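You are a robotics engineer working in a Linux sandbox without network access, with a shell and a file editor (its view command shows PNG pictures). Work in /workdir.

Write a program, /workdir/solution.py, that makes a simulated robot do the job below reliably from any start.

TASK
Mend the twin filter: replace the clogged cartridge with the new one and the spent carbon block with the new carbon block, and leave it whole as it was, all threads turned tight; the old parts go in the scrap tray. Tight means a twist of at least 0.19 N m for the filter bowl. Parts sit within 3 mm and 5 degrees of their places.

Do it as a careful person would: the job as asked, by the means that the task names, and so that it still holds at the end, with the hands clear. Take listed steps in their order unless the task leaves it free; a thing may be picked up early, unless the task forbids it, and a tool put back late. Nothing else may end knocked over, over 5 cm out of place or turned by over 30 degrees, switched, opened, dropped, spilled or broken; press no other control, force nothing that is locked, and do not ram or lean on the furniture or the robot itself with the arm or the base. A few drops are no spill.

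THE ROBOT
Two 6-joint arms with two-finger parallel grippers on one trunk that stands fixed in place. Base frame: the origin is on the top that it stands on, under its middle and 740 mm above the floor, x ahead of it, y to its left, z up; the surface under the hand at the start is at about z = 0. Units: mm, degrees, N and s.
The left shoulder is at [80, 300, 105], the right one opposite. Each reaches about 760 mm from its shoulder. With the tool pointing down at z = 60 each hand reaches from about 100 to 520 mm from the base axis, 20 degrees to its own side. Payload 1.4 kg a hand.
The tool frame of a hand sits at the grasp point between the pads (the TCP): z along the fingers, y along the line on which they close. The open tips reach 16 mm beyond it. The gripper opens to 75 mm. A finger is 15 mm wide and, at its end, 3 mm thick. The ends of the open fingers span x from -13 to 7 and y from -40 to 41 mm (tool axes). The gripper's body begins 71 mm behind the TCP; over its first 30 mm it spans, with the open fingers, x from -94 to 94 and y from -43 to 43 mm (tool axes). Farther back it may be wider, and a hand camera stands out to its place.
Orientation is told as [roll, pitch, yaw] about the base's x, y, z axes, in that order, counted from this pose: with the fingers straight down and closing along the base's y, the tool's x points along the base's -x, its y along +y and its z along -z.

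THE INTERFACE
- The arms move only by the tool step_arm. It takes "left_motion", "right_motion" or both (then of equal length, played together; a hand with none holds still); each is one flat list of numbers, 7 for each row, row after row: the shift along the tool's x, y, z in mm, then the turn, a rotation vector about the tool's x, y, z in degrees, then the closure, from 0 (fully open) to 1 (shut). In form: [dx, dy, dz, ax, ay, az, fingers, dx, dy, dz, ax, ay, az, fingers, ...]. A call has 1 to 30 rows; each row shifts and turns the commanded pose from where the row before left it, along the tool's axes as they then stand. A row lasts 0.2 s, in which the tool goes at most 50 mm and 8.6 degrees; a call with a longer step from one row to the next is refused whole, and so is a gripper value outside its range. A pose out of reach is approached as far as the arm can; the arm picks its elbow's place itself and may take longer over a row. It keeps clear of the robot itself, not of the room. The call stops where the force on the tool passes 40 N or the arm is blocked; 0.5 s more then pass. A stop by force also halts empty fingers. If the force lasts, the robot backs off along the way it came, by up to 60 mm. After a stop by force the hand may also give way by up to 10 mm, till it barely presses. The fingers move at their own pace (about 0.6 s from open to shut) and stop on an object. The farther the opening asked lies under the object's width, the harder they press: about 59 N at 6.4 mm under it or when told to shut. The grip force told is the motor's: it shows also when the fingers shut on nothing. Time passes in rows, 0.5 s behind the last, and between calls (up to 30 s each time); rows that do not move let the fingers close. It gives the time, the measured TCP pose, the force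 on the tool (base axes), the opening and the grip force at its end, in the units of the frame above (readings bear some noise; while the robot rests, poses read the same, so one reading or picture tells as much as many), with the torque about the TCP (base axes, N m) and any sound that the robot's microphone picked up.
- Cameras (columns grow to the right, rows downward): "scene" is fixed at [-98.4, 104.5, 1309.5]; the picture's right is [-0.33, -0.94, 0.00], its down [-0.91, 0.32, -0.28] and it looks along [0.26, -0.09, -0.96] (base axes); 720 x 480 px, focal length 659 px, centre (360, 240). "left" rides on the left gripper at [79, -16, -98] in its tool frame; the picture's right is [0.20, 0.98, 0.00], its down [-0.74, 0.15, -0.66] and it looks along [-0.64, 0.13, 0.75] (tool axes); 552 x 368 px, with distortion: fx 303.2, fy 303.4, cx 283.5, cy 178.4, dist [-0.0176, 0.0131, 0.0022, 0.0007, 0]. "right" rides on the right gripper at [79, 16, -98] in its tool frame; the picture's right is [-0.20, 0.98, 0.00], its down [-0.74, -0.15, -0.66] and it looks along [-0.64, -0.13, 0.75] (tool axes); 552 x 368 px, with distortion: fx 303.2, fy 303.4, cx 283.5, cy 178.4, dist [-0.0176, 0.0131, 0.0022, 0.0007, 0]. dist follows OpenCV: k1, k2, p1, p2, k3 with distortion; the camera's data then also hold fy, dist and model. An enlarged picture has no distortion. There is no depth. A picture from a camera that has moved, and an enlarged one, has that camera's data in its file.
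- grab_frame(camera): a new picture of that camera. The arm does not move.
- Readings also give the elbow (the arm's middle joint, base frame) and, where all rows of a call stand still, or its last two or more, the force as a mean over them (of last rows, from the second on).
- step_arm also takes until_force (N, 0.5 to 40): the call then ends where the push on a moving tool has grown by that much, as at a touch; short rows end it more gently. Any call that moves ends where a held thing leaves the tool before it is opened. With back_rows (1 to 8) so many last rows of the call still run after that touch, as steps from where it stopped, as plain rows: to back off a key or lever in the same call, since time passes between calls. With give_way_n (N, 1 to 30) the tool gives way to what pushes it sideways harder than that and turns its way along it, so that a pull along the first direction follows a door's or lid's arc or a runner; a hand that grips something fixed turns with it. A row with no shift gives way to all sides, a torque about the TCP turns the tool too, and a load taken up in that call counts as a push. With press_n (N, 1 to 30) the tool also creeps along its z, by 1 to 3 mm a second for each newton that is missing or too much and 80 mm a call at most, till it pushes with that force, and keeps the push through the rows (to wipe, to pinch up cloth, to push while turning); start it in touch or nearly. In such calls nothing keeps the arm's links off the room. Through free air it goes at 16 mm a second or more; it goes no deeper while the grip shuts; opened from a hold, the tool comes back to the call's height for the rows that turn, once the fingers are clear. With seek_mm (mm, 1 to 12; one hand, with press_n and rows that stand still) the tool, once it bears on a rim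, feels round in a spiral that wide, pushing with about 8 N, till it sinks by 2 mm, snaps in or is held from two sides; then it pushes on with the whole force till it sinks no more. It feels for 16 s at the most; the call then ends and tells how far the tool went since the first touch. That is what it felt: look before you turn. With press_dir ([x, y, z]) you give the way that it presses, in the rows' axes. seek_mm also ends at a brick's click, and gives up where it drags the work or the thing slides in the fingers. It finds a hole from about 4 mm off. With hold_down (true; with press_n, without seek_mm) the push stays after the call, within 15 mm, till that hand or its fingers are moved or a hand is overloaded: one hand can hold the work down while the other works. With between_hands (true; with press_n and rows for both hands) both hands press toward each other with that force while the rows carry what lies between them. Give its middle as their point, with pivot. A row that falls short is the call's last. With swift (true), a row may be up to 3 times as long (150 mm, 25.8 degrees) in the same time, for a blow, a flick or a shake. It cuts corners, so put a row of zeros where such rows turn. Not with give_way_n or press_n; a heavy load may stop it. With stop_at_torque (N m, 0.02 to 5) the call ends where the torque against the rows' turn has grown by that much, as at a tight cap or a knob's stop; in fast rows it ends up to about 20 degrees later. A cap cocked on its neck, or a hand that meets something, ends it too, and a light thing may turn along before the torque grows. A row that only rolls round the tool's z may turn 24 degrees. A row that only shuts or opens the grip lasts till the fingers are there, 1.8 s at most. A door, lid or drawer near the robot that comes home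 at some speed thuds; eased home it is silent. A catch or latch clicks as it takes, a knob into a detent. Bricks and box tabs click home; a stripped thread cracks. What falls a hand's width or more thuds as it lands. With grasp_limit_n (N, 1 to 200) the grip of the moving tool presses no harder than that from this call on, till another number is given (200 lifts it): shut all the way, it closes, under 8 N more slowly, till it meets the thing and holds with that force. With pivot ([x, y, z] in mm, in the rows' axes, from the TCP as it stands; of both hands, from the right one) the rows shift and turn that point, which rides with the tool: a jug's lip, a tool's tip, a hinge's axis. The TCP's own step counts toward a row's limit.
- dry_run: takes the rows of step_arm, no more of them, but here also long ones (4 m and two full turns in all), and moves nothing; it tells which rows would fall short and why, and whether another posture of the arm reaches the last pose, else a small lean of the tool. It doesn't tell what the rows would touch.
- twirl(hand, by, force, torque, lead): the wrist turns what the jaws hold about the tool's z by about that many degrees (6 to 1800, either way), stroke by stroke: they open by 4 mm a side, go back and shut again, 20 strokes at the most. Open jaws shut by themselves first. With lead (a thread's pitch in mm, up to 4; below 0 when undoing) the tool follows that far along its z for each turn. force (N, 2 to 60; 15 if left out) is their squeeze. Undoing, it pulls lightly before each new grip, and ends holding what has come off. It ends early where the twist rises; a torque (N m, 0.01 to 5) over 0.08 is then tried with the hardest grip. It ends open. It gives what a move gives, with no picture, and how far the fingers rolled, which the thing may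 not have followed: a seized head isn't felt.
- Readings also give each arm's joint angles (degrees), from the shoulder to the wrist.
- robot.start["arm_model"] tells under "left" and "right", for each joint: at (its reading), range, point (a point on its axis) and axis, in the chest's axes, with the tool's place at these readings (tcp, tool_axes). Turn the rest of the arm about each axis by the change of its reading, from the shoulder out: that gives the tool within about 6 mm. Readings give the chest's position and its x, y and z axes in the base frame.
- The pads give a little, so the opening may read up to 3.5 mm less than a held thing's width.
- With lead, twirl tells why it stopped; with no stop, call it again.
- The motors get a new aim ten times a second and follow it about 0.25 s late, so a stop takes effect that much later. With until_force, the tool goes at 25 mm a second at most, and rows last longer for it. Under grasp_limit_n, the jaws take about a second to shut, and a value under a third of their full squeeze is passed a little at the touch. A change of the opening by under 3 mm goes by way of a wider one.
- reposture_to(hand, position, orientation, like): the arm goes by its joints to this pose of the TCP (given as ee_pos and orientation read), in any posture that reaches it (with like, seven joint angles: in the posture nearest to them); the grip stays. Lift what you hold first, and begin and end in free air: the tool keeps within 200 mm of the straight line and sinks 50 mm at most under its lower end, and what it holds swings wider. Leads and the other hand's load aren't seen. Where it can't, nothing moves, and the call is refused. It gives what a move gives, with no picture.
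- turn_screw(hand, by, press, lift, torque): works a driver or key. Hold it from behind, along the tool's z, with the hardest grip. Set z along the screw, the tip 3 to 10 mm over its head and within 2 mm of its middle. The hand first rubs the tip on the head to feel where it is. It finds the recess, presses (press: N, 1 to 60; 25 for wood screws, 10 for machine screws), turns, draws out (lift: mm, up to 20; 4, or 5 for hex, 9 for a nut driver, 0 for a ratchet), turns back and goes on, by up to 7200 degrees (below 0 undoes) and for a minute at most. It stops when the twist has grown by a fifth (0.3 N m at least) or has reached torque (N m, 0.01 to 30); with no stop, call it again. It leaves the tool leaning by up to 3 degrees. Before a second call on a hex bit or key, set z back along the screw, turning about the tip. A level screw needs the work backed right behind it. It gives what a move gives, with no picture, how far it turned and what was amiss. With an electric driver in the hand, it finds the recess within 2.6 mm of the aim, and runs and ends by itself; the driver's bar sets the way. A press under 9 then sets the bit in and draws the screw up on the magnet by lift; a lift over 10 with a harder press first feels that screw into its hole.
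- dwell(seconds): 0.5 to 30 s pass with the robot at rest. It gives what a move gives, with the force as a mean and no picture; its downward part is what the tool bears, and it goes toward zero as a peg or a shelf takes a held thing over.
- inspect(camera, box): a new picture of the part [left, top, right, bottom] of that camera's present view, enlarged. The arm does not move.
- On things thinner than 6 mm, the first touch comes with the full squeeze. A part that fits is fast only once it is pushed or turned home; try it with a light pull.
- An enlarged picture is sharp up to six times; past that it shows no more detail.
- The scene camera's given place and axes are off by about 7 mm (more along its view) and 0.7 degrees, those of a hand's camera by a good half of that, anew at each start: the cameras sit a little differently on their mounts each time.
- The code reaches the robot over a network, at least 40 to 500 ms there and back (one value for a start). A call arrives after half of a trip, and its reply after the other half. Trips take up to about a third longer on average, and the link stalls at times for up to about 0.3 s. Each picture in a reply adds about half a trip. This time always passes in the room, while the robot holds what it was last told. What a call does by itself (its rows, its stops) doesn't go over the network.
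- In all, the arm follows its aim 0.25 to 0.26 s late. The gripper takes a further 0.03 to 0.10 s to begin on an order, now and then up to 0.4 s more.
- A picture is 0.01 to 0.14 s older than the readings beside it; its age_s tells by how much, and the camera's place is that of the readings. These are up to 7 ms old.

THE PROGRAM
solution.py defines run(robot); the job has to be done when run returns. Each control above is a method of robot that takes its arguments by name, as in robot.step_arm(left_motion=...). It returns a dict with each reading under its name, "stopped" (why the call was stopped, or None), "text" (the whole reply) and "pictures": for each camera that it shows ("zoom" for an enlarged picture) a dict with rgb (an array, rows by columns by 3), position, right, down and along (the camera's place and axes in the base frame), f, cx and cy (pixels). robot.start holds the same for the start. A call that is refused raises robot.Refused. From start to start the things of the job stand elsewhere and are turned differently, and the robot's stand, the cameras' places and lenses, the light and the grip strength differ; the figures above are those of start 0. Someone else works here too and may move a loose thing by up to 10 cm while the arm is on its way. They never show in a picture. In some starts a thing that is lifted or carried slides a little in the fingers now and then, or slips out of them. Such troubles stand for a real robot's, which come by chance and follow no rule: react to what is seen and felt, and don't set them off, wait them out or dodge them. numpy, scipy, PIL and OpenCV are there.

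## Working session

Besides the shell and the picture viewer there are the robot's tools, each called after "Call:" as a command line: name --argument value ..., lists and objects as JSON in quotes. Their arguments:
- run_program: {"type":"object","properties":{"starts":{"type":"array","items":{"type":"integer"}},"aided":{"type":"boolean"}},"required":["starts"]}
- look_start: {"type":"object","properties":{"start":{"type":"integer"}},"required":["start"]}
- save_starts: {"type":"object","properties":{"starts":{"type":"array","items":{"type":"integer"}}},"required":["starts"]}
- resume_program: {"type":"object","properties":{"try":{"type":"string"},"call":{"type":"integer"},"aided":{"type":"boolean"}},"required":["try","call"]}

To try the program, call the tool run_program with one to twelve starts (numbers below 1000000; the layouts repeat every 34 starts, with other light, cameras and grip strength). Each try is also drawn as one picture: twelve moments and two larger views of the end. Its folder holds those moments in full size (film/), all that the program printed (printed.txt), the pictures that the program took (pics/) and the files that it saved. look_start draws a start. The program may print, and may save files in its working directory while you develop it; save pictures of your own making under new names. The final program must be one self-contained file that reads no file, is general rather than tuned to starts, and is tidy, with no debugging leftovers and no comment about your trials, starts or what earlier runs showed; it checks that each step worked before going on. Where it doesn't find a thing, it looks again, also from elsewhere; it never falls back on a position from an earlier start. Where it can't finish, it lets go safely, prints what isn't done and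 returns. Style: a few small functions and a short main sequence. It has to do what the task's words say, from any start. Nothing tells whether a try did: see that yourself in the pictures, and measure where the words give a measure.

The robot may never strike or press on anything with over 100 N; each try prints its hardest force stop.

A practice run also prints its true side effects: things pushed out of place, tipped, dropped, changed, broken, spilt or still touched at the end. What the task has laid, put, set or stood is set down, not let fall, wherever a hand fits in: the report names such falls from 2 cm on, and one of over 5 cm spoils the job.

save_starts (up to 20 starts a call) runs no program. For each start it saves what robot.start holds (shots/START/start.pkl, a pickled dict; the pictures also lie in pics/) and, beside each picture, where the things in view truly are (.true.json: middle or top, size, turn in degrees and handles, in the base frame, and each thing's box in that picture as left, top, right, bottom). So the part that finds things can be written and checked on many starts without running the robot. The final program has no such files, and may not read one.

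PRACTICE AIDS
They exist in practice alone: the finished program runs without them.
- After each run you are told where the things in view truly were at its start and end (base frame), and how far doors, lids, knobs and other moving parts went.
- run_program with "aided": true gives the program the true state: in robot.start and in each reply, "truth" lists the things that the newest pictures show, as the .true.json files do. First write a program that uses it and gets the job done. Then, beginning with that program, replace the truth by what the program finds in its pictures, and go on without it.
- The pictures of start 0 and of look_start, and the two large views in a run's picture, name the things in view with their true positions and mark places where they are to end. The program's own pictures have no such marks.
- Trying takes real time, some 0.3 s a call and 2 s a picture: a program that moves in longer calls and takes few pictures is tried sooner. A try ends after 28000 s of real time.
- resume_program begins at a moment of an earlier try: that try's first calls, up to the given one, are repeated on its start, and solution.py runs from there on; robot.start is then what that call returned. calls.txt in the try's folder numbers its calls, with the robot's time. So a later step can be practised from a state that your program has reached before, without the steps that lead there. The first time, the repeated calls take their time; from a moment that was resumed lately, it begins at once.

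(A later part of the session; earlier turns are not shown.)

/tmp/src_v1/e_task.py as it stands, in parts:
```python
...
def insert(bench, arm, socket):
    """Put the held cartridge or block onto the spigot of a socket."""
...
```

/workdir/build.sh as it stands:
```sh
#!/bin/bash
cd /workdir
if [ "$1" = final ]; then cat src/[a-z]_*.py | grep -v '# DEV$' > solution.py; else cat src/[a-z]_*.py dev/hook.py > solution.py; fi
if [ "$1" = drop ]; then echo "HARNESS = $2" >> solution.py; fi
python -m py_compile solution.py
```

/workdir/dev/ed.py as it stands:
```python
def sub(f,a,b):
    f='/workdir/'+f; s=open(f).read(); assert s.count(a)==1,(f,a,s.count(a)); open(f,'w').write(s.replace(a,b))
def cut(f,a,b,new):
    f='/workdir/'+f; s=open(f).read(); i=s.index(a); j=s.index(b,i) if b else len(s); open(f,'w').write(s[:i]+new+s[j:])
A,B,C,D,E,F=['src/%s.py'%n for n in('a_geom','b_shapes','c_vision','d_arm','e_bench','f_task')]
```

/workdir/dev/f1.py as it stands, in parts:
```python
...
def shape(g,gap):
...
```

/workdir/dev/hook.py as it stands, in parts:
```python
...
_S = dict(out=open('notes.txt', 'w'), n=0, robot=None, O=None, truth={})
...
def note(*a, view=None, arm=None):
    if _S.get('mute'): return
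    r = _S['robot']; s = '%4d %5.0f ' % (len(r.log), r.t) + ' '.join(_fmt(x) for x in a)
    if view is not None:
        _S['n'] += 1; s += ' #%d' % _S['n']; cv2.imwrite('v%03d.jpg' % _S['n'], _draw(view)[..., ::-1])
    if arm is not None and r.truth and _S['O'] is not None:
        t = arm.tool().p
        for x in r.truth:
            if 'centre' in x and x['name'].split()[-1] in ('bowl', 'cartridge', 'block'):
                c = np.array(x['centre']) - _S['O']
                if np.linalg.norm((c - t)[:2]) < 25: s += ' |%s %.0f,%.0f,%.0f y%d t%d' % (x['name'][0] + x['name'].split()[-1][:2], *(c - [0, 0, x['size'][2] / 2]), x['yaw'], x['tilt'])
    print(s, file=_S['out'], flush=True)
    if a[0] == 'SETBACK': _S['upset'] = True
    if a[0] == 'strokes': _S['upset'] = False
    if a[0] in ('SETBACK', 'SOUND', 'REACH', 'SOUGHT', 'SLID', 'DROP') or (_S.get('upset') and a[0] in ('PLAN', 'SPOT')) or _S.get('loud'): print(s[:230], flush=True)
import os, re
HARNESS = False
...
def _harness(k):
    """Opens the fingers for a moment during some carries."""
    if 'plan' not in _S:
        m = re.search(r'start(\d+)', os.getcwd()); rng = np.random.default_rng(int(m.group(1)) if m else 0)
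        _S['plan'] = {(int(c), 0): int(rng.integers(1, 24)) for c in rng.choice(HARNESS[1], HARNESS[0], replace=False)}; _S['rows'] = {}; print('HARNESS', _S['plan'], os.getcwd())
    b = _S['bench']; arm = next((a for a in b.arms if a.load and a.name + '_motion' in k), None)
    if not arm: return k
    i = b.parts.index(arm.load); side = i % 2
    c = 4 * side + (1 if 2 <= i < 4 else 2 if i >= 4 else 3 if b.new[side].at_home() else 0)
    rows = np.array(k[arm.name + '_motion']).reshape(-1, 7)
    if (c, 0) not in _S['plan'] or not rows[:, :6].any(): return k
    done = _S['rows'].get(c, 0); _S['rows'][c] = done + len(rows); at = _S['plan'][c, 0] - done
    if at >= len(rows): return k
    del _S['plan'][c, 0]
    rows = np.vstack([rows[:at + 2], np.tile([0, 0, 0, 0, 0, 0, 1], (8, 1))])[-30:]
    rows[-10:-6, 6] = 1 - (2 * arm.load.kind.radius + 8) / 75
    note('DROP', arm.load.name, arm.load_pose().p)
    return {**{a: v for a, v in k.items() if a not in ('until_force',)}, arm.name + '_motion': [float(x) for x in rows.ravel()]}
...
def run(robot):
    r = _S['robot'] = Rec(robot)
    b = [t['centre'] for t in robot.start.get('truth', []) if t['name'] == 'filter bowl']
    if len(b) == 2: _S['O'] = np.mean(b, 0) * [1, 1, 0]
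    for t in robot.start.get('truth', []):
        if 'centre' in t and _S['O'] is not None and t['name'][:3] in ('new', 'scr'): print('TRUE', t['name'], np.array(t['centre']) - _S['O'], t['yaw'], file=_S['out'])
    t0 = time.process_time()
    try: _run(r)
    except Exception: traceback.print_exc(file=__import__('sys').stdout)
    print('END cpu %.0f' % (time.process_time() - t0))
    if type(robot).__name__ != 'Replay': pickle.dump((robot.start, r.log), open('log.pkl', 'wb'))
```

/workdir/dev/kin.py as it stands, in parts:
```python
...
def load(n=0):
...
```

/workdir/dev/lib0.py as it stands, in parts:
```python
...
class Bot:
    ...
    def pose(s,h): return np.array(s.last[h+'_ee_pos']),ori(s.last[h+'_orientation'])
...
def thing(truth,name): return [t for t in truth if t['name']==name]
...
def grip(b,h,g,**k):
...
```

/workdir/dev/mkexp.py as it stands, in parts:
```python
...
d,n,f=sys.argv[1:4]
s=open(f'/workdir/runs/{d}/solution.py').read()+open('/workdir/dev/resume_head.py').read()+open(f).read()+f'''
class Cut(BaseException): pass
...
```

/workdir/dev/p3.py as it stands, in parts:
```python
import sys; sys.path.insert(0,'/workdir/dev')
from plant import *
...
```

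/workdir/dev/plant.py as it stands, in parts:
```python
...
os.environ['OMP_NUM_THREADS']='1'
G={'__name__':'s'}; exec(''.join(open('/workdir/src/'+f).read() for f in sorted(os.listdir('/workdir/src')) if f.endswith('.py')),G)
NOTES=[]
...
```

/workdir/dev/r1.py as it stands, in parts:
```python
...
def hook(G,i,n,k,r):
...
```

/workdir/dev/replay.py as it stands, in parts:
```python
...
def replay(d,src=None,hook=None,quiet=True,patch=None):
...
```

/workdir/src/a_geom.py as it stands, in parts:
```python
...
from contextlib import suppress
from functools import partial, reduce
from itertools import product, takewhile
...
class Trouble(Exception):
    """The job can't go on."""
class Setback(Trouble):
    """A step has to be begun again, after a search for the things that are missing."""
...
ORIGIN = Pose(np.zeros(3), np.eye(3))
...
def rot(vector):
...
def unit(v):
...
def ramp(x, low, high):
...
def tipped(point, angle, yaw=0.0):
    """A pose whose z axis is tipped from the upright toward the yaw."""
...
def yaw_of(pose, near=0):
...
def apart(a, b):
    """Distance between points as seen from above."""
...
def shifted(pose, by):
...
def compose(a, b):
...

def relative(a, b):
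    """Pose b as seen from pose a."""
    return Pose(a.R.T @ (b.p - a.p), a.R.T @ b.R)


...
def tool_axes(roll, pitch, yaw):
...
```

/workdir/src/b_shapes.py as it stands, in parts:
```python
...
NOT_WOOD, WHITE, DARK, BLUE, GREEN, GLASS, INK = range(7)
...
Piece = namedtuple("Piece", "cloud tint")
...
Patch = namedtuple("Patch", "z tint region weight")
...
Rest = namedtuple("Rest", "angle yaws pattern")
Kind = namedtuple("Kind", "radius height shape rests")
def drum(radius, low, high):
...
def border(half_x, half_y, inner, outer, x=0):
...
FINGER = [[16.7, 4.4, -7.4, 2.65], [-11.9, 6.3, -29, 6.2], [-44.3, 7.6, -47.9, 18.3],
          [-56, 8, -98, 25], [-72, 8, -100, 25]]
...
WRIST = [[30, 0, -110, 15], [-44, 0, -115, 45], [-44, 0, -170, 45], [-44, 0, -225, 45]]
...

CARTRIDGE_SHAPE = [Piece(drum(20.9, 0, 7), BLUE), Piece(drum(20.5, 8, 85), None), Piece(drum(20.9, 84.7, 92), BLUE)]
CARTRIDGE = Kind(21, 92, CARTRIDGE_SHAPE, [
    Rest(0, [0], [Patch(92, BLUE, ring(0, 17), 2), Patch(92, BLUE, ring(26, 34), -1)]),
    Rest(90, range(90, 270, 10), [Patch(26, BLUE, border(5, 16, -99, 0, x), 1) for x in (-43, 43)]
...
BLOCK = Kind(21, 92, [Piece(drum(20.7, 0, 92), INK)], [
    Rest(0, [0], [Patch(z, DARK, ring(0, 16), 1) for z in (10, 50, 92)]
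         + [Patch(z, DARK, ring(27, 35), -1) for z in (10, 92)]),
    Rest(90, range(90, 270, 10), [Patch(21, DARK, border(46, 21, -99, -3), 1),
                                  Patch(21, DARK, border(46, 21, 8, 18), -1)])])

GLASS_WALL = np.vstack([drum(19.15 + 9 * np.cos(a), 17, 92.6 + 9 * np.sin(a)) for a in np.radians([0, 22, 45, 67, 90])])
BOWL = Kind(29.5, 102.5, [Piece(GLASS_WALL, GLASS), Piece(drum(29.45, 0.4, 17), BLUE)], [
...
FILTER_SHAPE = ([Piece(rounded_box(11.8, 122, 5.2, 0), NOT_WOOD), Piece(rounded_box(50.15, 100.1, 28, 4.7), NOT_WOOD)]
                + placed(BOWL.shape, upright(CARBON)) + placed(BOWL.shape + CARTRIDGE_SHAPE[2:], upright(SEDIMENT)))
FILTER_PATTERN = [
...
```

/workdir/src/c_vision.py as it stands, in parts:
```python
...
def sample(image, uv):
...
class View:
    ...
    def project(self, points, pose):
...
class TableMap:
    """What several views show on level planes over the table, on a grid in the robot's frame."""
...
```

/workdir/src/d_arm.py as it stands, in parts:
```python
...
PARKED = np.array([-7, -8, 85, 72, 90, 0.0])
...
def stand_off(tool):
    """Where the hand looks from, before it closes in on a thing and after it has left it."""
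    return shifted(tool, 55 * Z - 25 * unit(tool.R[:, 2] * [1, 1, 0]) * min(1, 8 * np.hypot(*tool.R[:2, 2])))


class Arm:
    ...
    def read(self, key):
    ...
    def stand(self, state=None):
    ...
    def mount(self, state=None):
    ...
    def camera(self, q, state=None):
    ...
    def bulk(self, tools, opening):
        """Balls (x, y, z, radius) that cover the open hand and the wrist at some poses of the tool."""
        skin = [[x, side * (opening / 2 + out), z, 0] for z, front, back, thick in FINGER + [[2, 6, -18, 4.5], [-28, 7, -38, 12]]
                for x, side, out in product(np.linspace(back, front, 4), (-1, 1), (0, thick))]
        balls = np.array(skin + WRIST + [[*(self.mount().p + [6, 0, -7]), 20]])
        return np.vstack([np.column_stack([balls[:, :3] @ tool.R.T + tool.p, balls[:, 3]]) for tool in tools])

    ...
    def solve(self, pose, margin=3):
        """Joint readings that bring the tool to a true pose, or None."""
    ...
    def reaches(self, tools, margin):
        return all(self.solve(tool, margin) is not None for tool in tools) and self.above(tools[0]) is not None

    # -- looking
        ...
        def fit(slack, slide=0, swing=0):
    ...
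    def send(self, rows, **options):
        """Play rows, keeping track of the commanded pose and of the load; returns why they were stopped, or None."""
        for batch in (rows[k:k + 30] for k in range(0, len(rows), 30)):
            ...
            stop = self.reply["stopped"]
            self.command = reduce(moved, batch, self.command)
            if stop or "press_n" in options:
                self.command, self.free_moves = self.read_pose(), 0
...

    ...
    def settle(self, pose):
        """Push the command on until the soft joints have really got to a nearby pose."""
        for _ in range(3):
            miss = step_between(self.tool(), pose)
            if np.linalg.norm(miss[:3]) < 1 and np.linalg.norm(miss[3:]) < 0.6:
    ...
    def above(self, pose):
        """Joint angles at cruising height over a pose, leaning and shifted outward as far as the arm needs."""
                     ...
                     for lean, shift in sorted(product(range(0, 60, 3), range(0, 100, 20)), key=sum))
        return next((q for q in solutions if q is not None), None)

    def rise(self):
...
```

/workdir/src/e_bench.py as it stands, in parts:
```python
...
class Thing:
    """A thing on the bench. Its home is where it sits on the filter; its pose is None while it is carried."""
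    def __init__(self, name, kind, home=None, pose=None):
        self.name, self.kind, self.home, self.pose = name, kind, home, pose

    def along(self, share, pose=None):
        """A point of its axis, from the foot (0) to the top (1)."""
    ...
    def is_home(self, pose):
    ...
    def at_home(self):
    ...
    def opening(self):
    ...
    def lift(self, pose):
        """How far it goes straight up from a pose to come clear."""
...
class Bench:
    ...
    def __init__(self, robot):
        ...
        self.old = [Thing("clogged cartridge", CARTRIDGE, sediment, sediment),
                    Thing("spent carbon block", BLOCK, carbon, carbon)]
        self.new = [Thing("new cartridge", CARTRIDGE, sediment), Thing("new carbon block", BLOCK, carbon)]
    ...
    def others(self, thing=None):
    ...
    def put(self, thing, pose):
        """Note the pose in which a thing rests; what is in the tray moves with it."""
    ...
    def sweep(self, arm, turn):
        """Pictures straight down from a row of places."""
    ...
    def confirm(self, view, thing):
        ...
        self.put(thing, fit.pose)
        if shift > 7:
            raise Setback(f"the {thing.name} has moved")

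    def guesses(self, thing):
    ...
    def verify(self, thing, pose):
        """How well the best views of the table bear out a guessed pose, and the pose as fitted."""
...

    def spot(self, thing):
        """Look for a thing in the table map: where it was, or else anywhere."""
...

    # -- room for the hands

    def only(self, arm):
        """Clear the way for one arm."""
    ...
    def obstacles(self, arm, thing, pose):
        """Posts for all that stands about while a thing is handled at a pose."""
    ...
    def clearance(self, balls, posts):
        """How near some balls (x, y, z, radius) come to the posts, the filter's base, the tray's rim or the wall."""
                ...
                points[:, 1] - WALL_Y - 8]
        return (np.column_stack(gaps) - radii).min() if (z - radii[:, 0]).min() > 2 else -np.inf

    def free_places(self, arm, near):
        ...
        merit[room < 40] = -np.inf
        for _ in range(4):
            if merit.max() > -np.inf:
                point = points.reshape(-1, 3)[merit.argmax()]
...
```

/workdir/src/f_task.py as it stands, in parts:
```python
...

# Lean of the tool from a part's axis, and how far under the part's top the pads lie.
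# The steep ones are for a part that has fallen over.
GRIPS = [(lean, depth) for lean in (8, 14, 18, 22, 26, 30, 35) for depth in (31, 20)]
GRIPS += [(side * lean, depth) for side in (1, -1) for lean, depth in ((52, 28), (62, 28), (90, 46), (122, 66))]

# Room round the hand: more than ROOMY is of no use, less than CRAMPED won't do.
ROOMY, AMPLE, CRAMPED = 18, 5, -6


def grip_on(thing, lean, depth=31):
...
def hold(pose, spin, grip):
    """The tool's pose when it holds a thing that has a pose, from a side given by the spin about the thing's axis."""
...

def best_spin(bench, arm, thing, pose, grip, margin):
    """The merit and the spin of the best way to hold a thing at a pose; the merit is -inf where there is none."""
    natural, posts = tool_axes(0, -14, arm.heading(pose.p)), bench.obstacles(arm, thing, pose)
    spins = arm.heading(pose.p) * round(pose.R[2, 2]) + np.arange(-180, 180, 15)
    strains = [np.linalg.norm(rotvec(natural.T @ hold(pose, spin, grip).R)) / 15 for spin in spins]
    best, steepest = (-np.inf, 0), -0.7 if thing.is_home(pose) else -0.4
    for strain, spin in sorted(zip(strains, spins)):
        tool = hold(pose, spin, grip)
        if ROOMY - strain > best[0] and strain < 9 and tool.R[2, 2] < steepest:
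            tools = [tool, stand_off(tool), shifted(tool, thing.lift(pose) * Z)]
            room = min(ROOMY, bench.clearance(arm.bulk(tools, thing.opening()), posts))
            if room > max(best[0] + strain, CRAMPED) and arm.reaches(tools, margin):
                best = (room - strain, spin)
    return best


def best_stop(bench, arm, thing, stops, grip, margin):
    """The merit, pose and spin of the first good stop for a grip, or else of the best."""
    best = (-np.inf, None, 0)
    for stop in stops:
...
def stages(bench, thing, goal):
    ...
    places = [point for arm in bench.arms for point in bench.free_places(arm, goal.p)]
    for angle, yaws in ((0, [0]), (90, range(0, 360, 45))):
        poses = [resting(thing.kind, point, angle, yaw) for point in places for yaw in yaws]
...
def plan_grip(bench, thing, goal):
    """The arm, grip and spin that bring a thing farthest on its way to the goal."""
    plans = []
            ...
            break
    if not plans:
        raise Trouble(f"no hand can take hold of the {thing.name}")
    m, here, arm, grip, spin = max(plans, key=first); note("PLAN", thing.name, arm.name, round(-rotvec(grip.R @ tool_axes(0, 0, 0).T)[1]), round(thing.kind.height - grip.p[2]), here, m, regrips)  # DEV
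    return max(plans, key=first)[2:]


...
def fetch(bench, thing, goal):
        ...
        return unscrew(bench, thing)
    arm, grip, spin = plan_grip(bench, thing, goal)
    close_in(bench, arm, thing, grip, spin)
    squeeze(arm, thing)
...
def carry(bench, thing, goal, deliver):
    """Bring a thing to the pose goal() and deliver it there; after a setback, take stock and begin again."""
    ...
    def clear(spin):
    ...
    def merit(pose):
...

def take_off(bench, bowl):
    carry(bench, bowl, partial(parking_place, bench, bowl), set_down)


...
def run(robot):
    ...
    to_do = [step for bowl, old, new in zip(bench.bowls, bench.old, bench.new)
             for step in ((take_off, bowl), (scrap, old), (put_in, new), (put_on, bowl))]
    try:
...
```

```bash
cd /workdir; python - <<'EOF'
import sys; sys.path.insert(0,'dev')
from ed import *
cut(F,"# Lean of the tool from","# Room round",'''# Lean of the tool from a part's axis, and how far under the part's top the pads lie.
# The steep ones are for a part that has fallen over; below zero, the camera is toward the part's top.
GRIPS = list(product((8, 14, 18, 22, 26, 30, 35), (31, 20)))
STEEP = [(52, 28), (62, 28), (62, 46), *product((76, 90, 104), (18, 46, 74)), (122, 66)]
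GRIPS += [(side * lean, depth) for side in (1, -1) for lean, depth in STEEP]
SPINS = np.arange(-180, 180, 10)
SPIN_AXES = np.array([rot(spin * Z) for spin in SPINS])

''')
cut(F,"def best_spin","def best_stop",'''def best_spin(bench, arm, thing, pose, grip, margin):
    """The merit and the spin of the best way to hold a thing at a pose; the merit is -inf where there is none."""
    heading = arm.heading(pose.p)
    middle = heading * round(pose.R[2, 2])
    axes = pose.R @ rot(middle * Z) @ SPIN_AXES @ grip.R
    strains = np.degrees(np.arccos(np.clip(((axes * tool_axes(0, -14, heading)).sum((1, 2)) - 1) / 2, -1, 1))) / 15
    usable = (strains < 9) & (axes[:, 2, 2] < (-0.7 if thing.is_home(pose) else -0.4))
    best, posts = (-np.inf, 0), usable.any() and bench.obstacles(arm, thing, pose)
    for strain, spin in sorted(zip(strains[usable], middle + SPINS[usable])):
        if ROOMY - strain > best[0]:
            tool = hold(pose, spin, grip)
            tools = [tool, stand_off(tool), shifted(tool, thing.lift(pose) * Z)]
            room = min(ROOMY, bench.clearance(arm.bulk(tools, thing.opening()), posts))
            if room > max(best[0] + strain, CRAMPED) and arm.reaches(tools, margin):
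                best = (room - strain, spin)
    return best


''')
sub(D,'''    return shifted(tool, 55 * Z - 25 * unit(tool.R[:, 2] * [1, 1, 0]) * min(1, 8 * np.hypot(*tool.R[:2, 2])))''',
'''    return shifted(tool, 55 * Z - 25 * ramp(tool.p[2], 40, 55) * unit(tool.R[:, 2] * [1, 1, 0]))''')
sub(D,'''        skin = [[x, side * (opening / 2 + out), z, 0] for z, front, back, thick in FINGER + [[2, 6, -18, 4.5], [-28, 7, -38, 12]]
                for x, side, out in product(np.linspace(back, front, 4), (-1, 1), (0, thick))]
        balls = np.array(skin + WRIST + [[*(self.mount().p + [6, 0, -7]), 20]])
''','''        balls = np.vstack([finger_skin(opening), WRIST, [*(self.given_mount.p + [6, 0, -7]), 20]])
''')
sub(B,'''

CARTRIDGE_SHAPE = ''','''

@cache
def finger_skin(gap):
    """Points all over both fingers, as balls of no size."""
    sections = FINGER + [np.mean(pair, axis=0) for pair in zip(FINGER, FINGER[1:3])]
    return np.array([[x, side * (gap / 2 + y), z, 0] for z, front, back, thick in sections
                     for x, side, y in product(np.linspace(back, front, 4), (-1, 1), (0, thick))])


CARTRIDGE_SHAPE = ''')
sub(A,"import partial, reduce","import cache, partial, reduce")
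sub(D,'''        return all(self.solve(tool, margin) is not None for tool in tools) and self.above(tools[0]) is not None
''','''        return all(self.solve(tool, margin) is not None for tool in tools)
''')
sub(D,'''        return next((q for q in solutions if q is not None), None)
''','''        facing = np.sign(self.chain.axes[0, 2]) * (self.heading(point) - yaw_of(self.stand()))
        return next((q for q in solutions if q is not None), np.append(facing, PARKED[1:]))
''')
sub(D,'''            if stop or "press_n" in options:''','''            if stop or "press_n" in options or "out of reach" in self.reply["text"]:''')
sub(F,"(90, range(0, 360, 45))","(90, range(0, 360, 60))")
sub(E,"        for _ in range(4):\n            if merit.max()","        for _ in range(3):\n            if merit.max()")
EOF
python --version; time python dev/plant2.py 0 40 | cut -c1-230
```

```text
Python 3.13.15
0 L29 spent carbon block base[ 431. -358.] rel[  71. -328.] ang180 yaw0 gapbase 207: r L-122 d64 (15 -29) > aside[ -57. -298.   21.] > r L62 d49 (9 16) cpu 16
1 L16 new carbon block base[142. 200.] rel[-218.  230.] ang90 yaw152 gapbase 106: r L122 d72 (13 -14) > aside[-219.    6.   21.] > l L-62 d22 (15 1) > aside[-128.  138.    0.] > l L18 d29 (18 28) cpu 16
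2 L28 sediment bowl base[262.  64.] rel[-98.  44.] ang180 yaw0 gapbase 18: l L-122 d64 (15 -11) > aside[-154.    8.   29.] > l L62 d31 (10 1) > aside[-128.   52.    0.] > l L18 d29 (18 30) cpu 31
3 L27 sediment bowl base[347. 304.] rel[ 37. 234.] ang90 yaw-126 gapbase 63: l L-62 d22 (15 1) > aside[-194.   -2.    0.] > l L14 d28 (18 35) cpu 7
4 L24 new carbon block base[418.  22.] rel[108. -48.] ang90 yaw-75 gapbase 25: r L-76 d40 (10 -19) > aside[-103.  -14.   21.] > r L-52 d22 (16 2) > aside[-146. -122.    0.] > l L14 d28 (18 30) cpu 13
5 L23 carbon bowl base[252. -91.] rel[ -58. -161.] ang90 yaw138 gapbase 9: r L62 d49 (10 0) > aside[-126.  -54.    0.] > l L18 d29 (18 30) cpu 5
6 L14 spent carbon block base[139. -39.] rel[-121. -109.] ang180 yaw0 gapbase 50: l L-122 d64 (-6 -53) > aside[123. 150.  21.] > l L62 d31 (9 -8) cpu 24
7 L32 new carbon block base[210. -96.] rel[-150. -166.] ang90 yaw160 gapbase 55: r L62 d31 (6 -6) > aside[-200. -126.    0.] > l L14 d28 (18 29) cpu 5
8 L24 sediment bowl base[167. 205.] rel[-143.  135.] ang180 yaw0 gapbase 63: r L-122 d64 (15 -16) > aside[ -28. -242.   29.] > r L62 d49 (8 -8) > aside[ -2. 190.   0.] > l L14 d28 (18 35) cpu 44
9 L13 new carbon block base[350. 282.] rel[ 90. 212.] ang90 yaw157 gapbase 73: l L-52 d22 (16 1) > aside[ 28. 190.   0.] > l L14 d28 (18 34) cpu 6
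10 L26 carbon bowl base[326. 237.] rel[ 16. 167.] ang90 yaw-15 gapbase 23: l L104 d52 (18 -5) > aside[-100.  -10.   29.] > l L62 d31 (13 3) > aside[-126.  -54.    0.] > l L18 d29 (18 30) cpu 18
11 L4 new cartridge base[239.  -8.] rel[-121.  -28.] ang90 yaw99 gapbase 43: l L-52 d22 (16 0) > aside[-196.   32.    0.] > l L14 d28 (18 32) cpu 6
12 L21 new cartridge base[ 161. -154.] rel[-199. -224.] ang90 yaw82 gapbase 121: r L62 d31 (14 -3) > aside[-128.  -70.    0.] > l L14 d28 (18 31) cpu 5
13 L30 new carbon block base[451.  58.] rel[141. -12.] ang90 yaw-2 gapbase 24: l L104 d80 (16 -13) > aside[ 21. 230.  21.] > l L-62 d22 (8 -5) > aside[ -2. 190.   0.] > l L14 d28 (18 33) cpu 18
14 L4 spent carbon block base[382. 197.] rel[ 22. 177.] ang90 yaw-162 gapbase 42: r L-52 d22 (15 6) cpu 3
15 L31 new carbon block base[ 178. -234.] rel[-132. -304.] ang90 yaw52 gapbase 145: l L-62 d22 (15 -5) > aside[ -2. 190.   0.] > l L14 d28 (18 33) cpu 7
16 L18 new carbon block base[356. 194.] rel[ 96. 174.] ang90 yaw-71 gapbase 35: r L-52 d22 (15 -12) > aside[ 88. 200.   0.] > l L14 d28 (18 31) cpu 9
17 L25 carbon bowl base[139.  46.] rel[-171.   26.] ang90 yaw0 gapbase 40: r L-62 d40 (1 -18) > aside[-190.  -84.    0.] > l L22 d29 (17 26) cpu 7
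18 L30 sediment bowl base[ 151. -211.] rel[-159. -281.] ang180 yaw0 gapbase 151: l L-122 d64 (15 -17) > aside[-100.   78.   29.] > l L62 d49 (9 1) > aside[-126.   34.    0.] > l L14 d28 (18 35) cpu 20
19 L20 clogged cartridge base[ 198. -225.] rel[-162. -295.] ang90 yaw-101 gapbase 128: r L-62 d22 (4 -24) cpu 3
20 L30 sediment bowl base[231. -85.] rel[ -79. -155.] ang180 yaw0 gapbase 25: l L-122 d64 (15 -15) > aside[-100.   78.   29.] > l L62 d49 (9 1) > aside[-126.   34.    0.] > l L14 d28 (18 35) cpu 19
21 L9 spent carbon block base[ 262. -194.] rel[ -98. -264.] ang180 yaw0 gapbase 142: r L122 d72 (10 -15) > aside[-121. -238.   21.] > r L62 d31 (7 15) cpu 14
22 L26 clogged cartridge base[ 68. 125.] rel[-242.   55.] ang90 yaw-4 gapbase 125: l L-122 d64 (12 -16) > aside[ 57. 230.  21.] > l L62 d31 (-1 -3) cpu 22
23 L1 spent carbon block base[ 159. -104.] rel[-101. -124.] ang90 yaw163 gapbase 11: r L-104 d42 (8 -13) > aside[-151.  108.   21.] > r L-62 d22 (7 -18) cpu 18
24 L12 new cartridge base[ 193. -206.] rel[-117. -226.] ang90 yaw158 gapbase 89: r L-52 d22 (11 -3) > aside[-126.  -68.    0.] > l L14 d28 (18 31) cpu 8
25 L17 new cartridge base[123. -43.] rel[-187. -113.] ang90 yaw69 gapbase 99: r L104 d80 (16 -8) > aside[-183.  -26.   21.] > l L-62 d22 (16 2) > aside[-126.   66.    0.] > l L14 d28 (17 33) cpu 22
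26 L29 clogged cartridge base[109.  61.] rel[-251.   91.] ang90 yaw-162 gapbase 136: l L104 d80 (12 -11) > aside[-209.   26.   21.] > r L-52 d22 (16 15) cpu 19
27 L0 carbon bowl base[ 82. -69.] rel[-228. -139.] ang180 yaw0 gapbase 148: r L-122 d64 (14 -14) > aside[-100.  -98.   29.] > r L62 d49 (13 4) > aside[-126.  -54.    0.] > l L18 d29 (18 30) cpu 17
28 L22 carbon bowl base[ 309. -291.] rel[  49. -311.] ang90 yaw118 gapbase 136: r L-62 d40 (14 1) > aside[  64. -200.    0.] > r L22 d29 (17 27) cpu 8
29 L31 clogged cartridge base[199. -36.] rel[-111. -106.] ang90 yaw85 gapbase 36: r L104 d80 (16 -8) > aside[-103. -126.   21.] > l L-62 d22 (9 -3) cpu 20
30 L3 new cartridge base[120. -10.] rel[-240.   20.] ang90 yaw-47 gapbase 138: r L-52 d22 (14 1) > aside[-196.  -50.    0.] > r L14 d28 (18 31) cpu 9
31 L19 spent carbon block base[  52. -156.] rel[-258. -226.] ang180 yaw0 gapbase 186: l L122 d72 (6 -27) > aside[-103.  106.   21.] > r L-62 d22 (8 -21) > aside[-126.   66.    0.] > r L14 d28 (18 27) cpu 36
32 L29 new cartridge base[ 242. -169.] rel[-118. -139.] ang90 yaw-9 gapbase 23: r L62 d31 (1 -15) > aside[  0. 198.   0.] > l L14 d28 (18 30) cpu 11
33 L30 clogged cartridge base[ 134. -231.] rel[-176. -301.] ang90 yaw123 gapbase 141: r L52 d29 (-8 -11) cpu 12
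34 L2 sediment bowl base[84. 74.] rel[-176.   54.] ang90 yaw-76 gapbase 83: l L90 d79 (16 -12) > aside[-154.   96.   29.] > r L-52 d22 (9 -22) > aside[ -12. -188.    0.] > r L22 d29 (17 28) cpu 24
35 L3 new cartridge base[482. 199.] rel[122. 229.] ang90 yaw0 gapbase 107: l L104 d52 (17 -13) > aside[-23. 158.  21.] > l L52 d29 (11 3) > aside[  0. 198.   0.] > l L14 d28 (18 30) cpu 23
36 L12 clogged cartridge base[260. 206.] rel[-50. 186.] ang90 yaw51 gapbase 29: l L52 d29 (11 -4) cpu 3
37 L5 spent carbon block base[ 60. 155.] rel[-250.   85.] ang90 yaw162 gapbase 135: l L62 d49 (9 -8) cpu 3
38 L8 sediment bowl base[73. 62.] rel[-237.   -8.] ang180 yaw0 gapbase 157: l L-122 d64 (14 -11) > aside[-100.   78.   29.] > l L62 d49 (9 2) > aside[-126.   34.    0.] > l L14 d28 (18 35) cpu 26
39 L33 carbon bowl base[ 138. -129.] rel[-222. -149.] ang90 yaw-75 gapbase 128: r L-52 d22 (15 -6) > aside[-128.   28.    0.] > l L26 d30 (17 25) cpu 6
real	5m14.064s
user	10m4.812s
sys	0m0.267s
```

```bash
cd /workdir; python - <<'EOF'
import sys; sys.path.insert(0,'dev')
from ed import *
cut(B,"CARTRIDGE_SHAPE = [","    Rest(0, [0], [Patch(92, BLUE",'''def capped(tint):
    return [Piece(drum(20.9, 0, 7), tint), Piece(drum(20.5, 8, 85), None), Piece(drum(20.9, 84.7, 92), tint)]


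CARTRIDGE = Kind(21, 92, capped(BLUE), [
''')
sub(B,"CARTRIDGE_SHAPE[2:]","CARTRIDGE.shape[2:]")
sub(B,'''Patch(21, DARK, border(46, 21, 8, 18), -1)])])
''','''Patch(21, DARK, border(46, 21, 8, 18), -1)])])
SPENT_BLOCK = BLOCK._replace(shape=capped(INK))
''')
sub(E,'Thing("spent carbon block", BLOCK,','Thing("spent carbon block", SPENT_BLOCK,')
sub(E,'''        self.name, self.kind, self.home, self.pose = name, kind, home, pose
''','''        self.name, self.kind, self.home, self.pose = name, kind, home, pose
        self.ends_known = True
''')
sub(E,"(z - radii[:, 0]).min() > 2","(z - 1.4 * radii[:, 0]).min() > 2")
sub(E,'''        if shift > 7:
            raise Setback(f"the {thing.name} has moved")
''','''        if self.swap_ends(view, thing) or shift > 7:
            raise Setback(f"the {thing.name} is not as it seemed")

    def swap_ends(self, view, thing):
        """Tell the ends of a fallen part apart by the dark bore in its foot; True if they had been mixed up."""
        eye = relative(thing.pose, view.camera())
        top = eye.p[2] > 0
        height = top * thing.kind.height
        bore, face = (view.project(drum(radius, height, height), relative(eye, ORIGIN)) for radius in (3, 13))
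        if thing.kind.radius < 25: note("end", thing.name, top, abs(unit(eye.p - height * Z)[2]), sample(view.free, face).min(), np.median(sample(view.colour, bore)) / np.median(sample(view.colour, face)))  # DEV
        if thing.ends_known or abs(unit(eye.p - height * Z)[2]) < 0.45 or sample(view.free, bore).min() < 1:
            return False
        thing.ends_known = True
        mixed_up = top == (np.median(sample(view.colour, bore)) < 0.65 * np.median(sample(view.colour, face)))
        if mixed_up:
            self.put(thing, compose(thing.pose, tipped(thing.kind.height * Z, 180)))
        return mixed_up
''')
cut(E,"    def spot(self, thing):","    # -- room for the hands",'''    def spot(self, thing, lost):
        """Look for a thing in the table map: where it was, or else where it may have got to."""
        quality, pose = self.verify(thing, thing.pose) if thing.pose else (0, None)
        if not lost and quality > 0.3 and apart(pose.p, thing.pose.p) < 12:
            return True
        if quality < 0.6:
            guesses = (guess for guess in self.guesses(thing) if lost or apart(guess.p, thing.pose.p) < 140)
            quality, pose = max([(quality + 0.05, pose)] + [self.verify(thing, guess) for guess in guesses], key=first)
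            if quality > 0.4 and thing in self.new and pose.R[2, 2] < 0.5:
                thing.ends_known = False
        if quality > 0.4:
            self.put(thing, pose)
            note("SPOT", thing.name, quality, thing.along(0.5), thing.pose.R[:, 2])  # DEV
        return quality > 0.4

    def find(self, missing, views=()):
        """Take stock of the loose things, looking again and from elsewhere as long as one is missing."""
        things = [thing for thing in [self.tray] + self.others() if thing not in missing and not thing.at_home()]
        things, views = things + missing, list(views)
        for turn in (0, 14, -14):
            for arm in self.arms if turn or not views else ():
                views += self.sweep(self.only(arm), turn)
            self.table = TableMap(views, self.right.stand())
            things = [thing for thing in things if not self.spot(thing, thing in missing)]
            missing = [thing for thing in missing if thing in things]
            if not missing:
                return
        raise Trouble(f"the {missing[0].name} is not to be found")

''')
sub(F,'''    arm, grip, spin = plan_grip(bench, thing, goal)
''','''    plan = plan_grip(bench, thing, goal)
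    for other in bench.others(thing):
        if not plan and not other.at_home() and apart(other.along(0.5), thing.along(0.5)) < 100:
            put_aside(bench, other)
            plan = plan_grip(bench, thing, goal)
    if not plan:
        raise Trouble(f"no hand can take hold of the {thing.name}")
    arm, grip, spin = plan
''')
sub(F,'''    if not plans:
        raise Trouble(f"no hand can take hold of the {thing.name}")
    m, here, arm''','''    if plans: m, here, arm''')
sub(F,"    return max(plans, key=first)[2:]\n","    return max(plans, key=first)[2:] if plans else None\n")
sub(F,'''bring a thing farthest on its way to the goal."""''','''bring a thing farthest on its way to the goal, or None."""''')
sub(F,'''def take_off(bench, bowl):
    carry(bench, bowl, partial(parking_place, bench, bowl), set_down)
''','''def put_aside(bench, part):
    carry(bench, part, partial(parking_place, bench, part), set_down)
''')
sub(F,"((take_off, bowl),","((put_aside, bowl),")
H='dev/hook.py'
sub(H,'''    del _S['plan'][c, 0]
    rows = np.vstack([rows[:at + 2], np.tile([0, 0, 0, 0, 0, 0, 1], (8, 1))])[-30:]
    rows[-10:-6, 6] = 1 - (2 * arm.load.kind.radius + 8) / 75
''','''    at = max(at, 0); rows = np.vstack([rows, np.tile([0, 0, 0, 0, 0, 0, 1], (max(0, at + 8 - len(rows)), 1))])
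    if len(rows) > 30 or len(k) > 1: return k
    del _S['plan'][c, 0]
    rows[at:at + 4, 6] = 1 - (2 * arm.load.kind.radius + 8) / 75
''')
sub(H,"int(rng.integers(1, 24))","int(rng.integers(2, 20))")
sub(H,"    if a[0] == 'SETBACK': _S['upset'] = True\n","    if a[0] == 'SETBACK': _S['upset'] = True\n    if a[0] == 'SETBACK' and s[11:] == _S.get('last'): return\n    _S['last'] = s[11:]\n")
EOF
./build.sh; cat > dev/r2.py <<'EOF'
"""re-evaluate logged close views: fits of the spent block and end ratios, with the old run's decisions"""
import sys; sys.path.insert(0,'/workdir/dev')
from replay import *
import numpy as np
new={'__name__':'n'}; exec(''.join(open('/workdir/src/'+f).read() for f in sorted(os.listdir('/workdir/src')) if f.endswith('.py')),new)
res=[]
def patch(G):
    B=G['Bench']; fit=B.fit
    def f(self,view,thing,pose,slack):
        r=fit(self,view,thing,pose,slack)
        if slack!=14 and r.count>.35*r.seen>8:
            s=''
            if thing.name.startswith('spent'):
                k=thing.kind; thing.kind=k._replace(shape=[G['Piece'](*p) for p in new['capped'](G['INK'])]); r2=fit(self,view,thing,pose,slack); thing.kind=k
                s='whole %.0f/%.0f caps %.0f/%.0f d %s'%(r.count,r.seen,r2.count,r2.seen,(r2.pose.p-r.pose.p).round(1))
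            if thing.kind.radius<25:
                eye=G['relative'](r.pose,view.camera()); top=eye.p[2]>0; h=top*92
                bore,face=(view.project(G['drum'](x,h,h),G['relative'](eye,G['ORIGIN'])) for x in (3,13))
                S=G['sample']; res.append('%-18s sl%d top%d axis_z %.1f facing %.2f free %.1f ratio %.2f %s'%(thing.name,slack,top,r.pose.R[2,2],abs(G['unit'](eye.p-h*G['Z'])[2]),S(view.free,bore).min(),np.median(S(view.colour,bore))/np.median(S(view.colour,face)),s))
        return r
    B.fit=f
for d in sys.argv[1:]:
    res.clear(); replay('/workdir/runs/'+d,patch=patch); print(d); print('\n'.join(sorted(res)))
EOF
(python dev/r2.py 022_start3 021_start7 > /tmp/a.txt &  python dev/r2.py 022_start2 022_start0 > /tmp/b.txt; wait); cat /tmp/a.txt /tmp/b.txt | grep -v "free 0.0.*[0-9] $" | grep -E "^0|spent|sl4|axis_z -?0.0"
```

```text
022_start3
clogged cartridge  sl4 top1 axis_z 1.0 facing 0.61 free 1.0 ratio 0.91 
new cartridge      sl4 top1 axis_z 1.0 facing 0.44 free 1.0 ratio 0.92 
new cartridge      sl4 top1 axis_z 1.0 facing 0.61 free 1.0 ratio 0.97 
new cartridge      sl4 top1 axis_z 1.0 facing 0.63 free 1.0 ratio 0.93 
spent carbon block sl5 top0 axis_z 0.0 facing 0.02 free 1.0 ratio 1.00 whole 23/59 caps 11/32 d [28.7 -1.3 -0.2]
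spent carbon block sl5 top1 axis_z 0.0 facing 0.31 free 1.0 ratio 0.69 whole 25/55 caps 30/36 d [ 1.  -1.1 -0.1]
spent carbon block sl5 top1 axis_z 0.0 facing 0.47 free 1.0 ratio 0.57 whole 27/48 caps 28/29 d [ 1.  -0.7  0.1]
spent carbon block sl5 top1 axis_z 0.0 facing 0.53 free 1.0 ratio 0.49 whole 26/45 caps 26/28 d [ 1.9 -1.9  0.1]
spent carbon block sl5 top1 axis_z 1.0 facing 0.88 free 1.0 ratio 0.80 whole 14/41 caps 5/36 d [ 1.3  5.8 -0.2]
021_start7
clogged cartridge  sl4 top1 axis_z 1.0 facing 0.63 free 1.0 ratio 0.95 
new carbon block   sl4 top1 axis_z 1.0 facing 0.43 free 1.0 ratio 0.91 
new carbon block   sl4 top1 axis_z 1.0 facing 0.58 free 1.0 ratio 0.84 
new carbon block   sl4 top1 axis_z 1.0 facing 0.63 free 1.0 ratio 0.86 
new carbon block   sl5 top0 axis_z 0.0 facing 0.08 free 1.0 ratio 1.03 
new carbon block   sl5 top0 axis_z 0.0 facing 0.15 free 1.0 ratio 0.99 
new carbon block   sl5 top1 axis_z -0.0 facing 0.12 free 0.0 ratio nan 
new carbon block   sl5 top1 axis_z 0.0 facing 0.73 free 1.0 ratio 1.11 
new cartridge      sl4 top1 axis_z 1.0 facing 0.44 free 1.0 ratio 1.07 
new cartridge      sl4 top1 axis_z 1.0 facing 0.61 free 1.0 ratio 0.91 
new cartridge      sl4 top1 axis_z 1.0 facing 0.64 free 1.0 ratio 0.91 
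spent carbon block sl4 top1 axis_z 1.0 facing 0.74 free 1.0 ratio 0.86 whole 37/79 caps 44/63 d [ 0.2  0.2 -0.2]
022_start2
clogged cartridge  sl4 top1 axis_z 1.0 facing 0.60 free 1.0 ratio 0.92 
clogged cartridge  sl5 top0 axis_z -0.0 facing 0.23 free 1.0 ratio 0.75 
clogged cartridge  sl5 top0 axis_z 0.0 facing 0.00 free 1.0 ratio 1.05 
clogged cartridge  sl5 top1 axis_z -0.0 facing 0.07 free 1.0 ratio 1.02 
clogged cartridge  sl5 top1 axis_z 0.0 facing 0.04 free 1.0 ratio 1.02 
clogged cartridge  sl5 top1 axis_z 0.0 facing 0.26 free 1.0 ratio 0.89 
new carbon block   sl5 top0 axis_z -0.0 facing 0.50 free 1.0 ratio 1.00 
new carbon block   sl5 top0 axis_z 0.0 facing 0.41 free 1.0 ratio 0.80 
new cartridge      sl4 top1 axis_z 1.0 facing 0.32 free 1.0 ratio 1.00 
new cartridge      sl4 top1 axis_z 1.0 facing 0.39 free 1.0 ratio 0.90 
new cartridge      sl4 top1 axis_z 1.0 facing 0.56 free 1.0 ratio 0.98 
new cartridge      sl4 top1 axis_z 1.0 facing 0.60 free 1.0 ratio 0.94 
new cartridge      sl4 top1 axis_z 1.0 facing 0.61 free 1.0 ratio 0.95 
spent carbon block sl5 top0 axis_z -0.0 facing 0.39 free 1.0 ratio 1.17 whole 22/45 caps 8/21 d [ 3.  -1.2  0.1]
spent carbon block sl5 top1 axis_z 1.0 facing 0.44 free 1.0 ratio 0.98 whole 15/43 caps 9/28 d [-0.5 -0.2 -0.3]
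spent carbon block sl5 top1 axis_z 1.0 facing 0.79 free 1.0 ratio 0.99 whole 33/38 caps 41/41 d [ 0.3 -1.4  1.1]
spent carbon block sl5 top1 axis_z 1.0 facing 0.87 free 1.0 ratio 1.01 whole 26/42 caps 24/29 d [ 0.2  0.2 -0. ]
spent carbon block sl5 top1 axis_z 1.0 facing 0.99 free 1.0 ratio 1.05 whole 45/58 caps 45/58 d [ 0.  -0.1 -1.1]
022_start0
clogged cartridge  sl4 top1 axis_z 1.0 facing 0.60 free 1.0 ratio 0.89 
new carbon block   sl4 top1 axis_z 1.0 facing 0.43 free 1.0 ratio 0.82 
new carbon block   sl4 top1 axis_z 1.0 facing 0.59 free 1.0 ratio 0.84 
new carbon block   sl4 top1 axis_z 1.0 facing 0.62 free 1.0 ratio 0.85 
new carbon block   sl5 top0 axis_z 0.0 facing 0.31 free 0.0 ratio nan 
new carbon block   sl5 top1 axis_z -0.0 facing 0.56 free 1.0 ratio 1.00 
new carbon block   sl5 top1 axis_z 0.0 facing 0.74 free 1.0 ratio 1.03 
new carbon block   sl5 top1 axis_z 0.0 facing 0.77 free 0.0 ratio nan 
new cartridge      sl4 top1 axis_z 1.0 facing 0.44 free 1.0 ratio 0.91 
new cartridge      sl4 top1 axis_z 1.0 facing 0.60 free 1.0 ratio 0.89 
new cartridge      sl4 top1 axis_z 1.0 facing 0.62 free 1.0 ratio 0.86 
spent carbon block sl4 top1 axis_z 1.0 facing 0.22 free 1.0 ratio 1.51 whole 49/124 caps 64/69 d [-1.1 -0.5  2.3]
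spent carbon block sl4 top1 axis_z 1.0 facing 0.51 free 1.0 ratio 0.07 whole 53/115 caps 56/84 d [ 0.2 -0.2 -0.1]
spent carbon block sl4 top1 axis_z 1.0 facing 0.56 free 1.0 ratio 0.16 whole 55/102 caps 62/73 d [ 0.2 -0.2 -0.2]
spent carbon block sl5 top0 axis_z -0.0 facing 0.42 free 1.0 ratio 1.00 whole 18/38 caps 6/14 d [ 0.8 -2.9  0.2]
spent carbon block sl5 top1 axis_z 0.0 facing 0.64 free 1.0 ratio 1.12 whole 32/61 caps 18/42 d [-0.6 -6.8  0.1]
spent carbon block sl5 top1 axis_z 1.0 facing 0.42 free 1.0 ratio 0.93 whole 16/41 caps 9/30 d [-6.1 -8.  -0.8]
spent carbon block sl5 top1 axis_z 1.0 facing 0.64 free 1.0 ratio 0.27 whole 54/60 caps 39/41 d [-0.1  0.3  0.2]
spent carbon block sl5 top1 axis_z 1.0 facing 0.66 free 1.0 ratio 0.17 whole 44/63 caps 37/49 d [0.1 0.1 0.2]
spent carbon block sl5 top1 axis_z 1.0 facing 0.79 free 1.0 ratio 0.23 whole 38/45 caps 43/45 d [ 0.8 -0.  -0.9]/workdir/dev/r2.py:19: RuntimeWarning: invalid value encountered in scalar divide
  S=G['sample']; res.append('%-18s sl%d top%d axis_z %.1f facing %.2f free %.1f ratio %.2f %s'%(thing.name,slack,top,r.pose.R[2,2],abs(G['unit'](eye.p-h*G['Z'])[2]),S(view.free,bore).min(),np.median(S(view.colour,bore))/np.median(S(view.colour,face)),s))
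/workdir/dev/r2.py:19: RuntimeWarning: invalid value encountered in scalar divide
  S=G['sample']; res.append('%-18s sl%d top%d axis_z %.1f facing %.2f free %.1f ratio %.2f %s'%(thing.name,slack,top,r.pose.R[2,2],abs(G['unit'](eye.p-h*G['Z'])[2]),S(view.free,bore).min(),np.median(S(view.colour,bore))/np.median(S(view.colour,face)),s))
```

```bash
cd /workdir && ls && ls src dev && cat build.sh && wc -l src/*.py solution.py && ls -d */ | head -50
```

```text
__pycache__
build.sh
dev
m0.png
m1.png
m2.png
m3.png
m4.png
m5.png
pics
runs
shots
solution.py
src
start0
t.png
tab.py
dev:
b_vision.py
cal0.py
cal1.py
close.pkl
cls.py
collect.py
cov.py
data.py
e1.py
e2.py
e3.py
e4.py
e5.py
e6.py
e7.py
e8.py
ed.py
elb.py
ev.py
ev2.py
f0.py
f1.py
fits.pkl
g1.py
g2.py
geo.py
hook.py
k1.py
k2.py
k3.py
kin.py
lag.py
lib0.py
mkexp.py
mnt.py
mont.py
mounts.pkl
ov.py
p3.py
pic.py
plant.py
plant2.py
prof.py
q.py
r1.py
r2.py
replay.py
resume_head.py
shape.py
shape2.py
sift0.py
t1.py
tr.py
v1.py
v2.py
vis0.py
wall.py

src:
a_geom.py
b_shapes.py
c_vision.py
d_arm.py
e_bench.py
f_task.py
#!/bin/bash
cd /workdir
if [ "$1" = final ]; then cat src/[a-z]_*.py | grep -v '# DEV$' > solution.py; else cat src/[a-z]_*.py dev/hook.py > solution.py; fi
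if [ "$1" = drop ]; then echo "HARNESS = $2" >> solution.py; fi
python -m py_compile solution.py
   146 src/a_geom.py
   121 src/b_shapes.py
   179 src/c_vision.py
   288 src/d_arm.py
   239 src/e_bench.py
   423 src/f_task.py
  1474 solution.py
  2870 total
__pycache__/
dev/
pics/
runs/
shots/
src/
start0/
```

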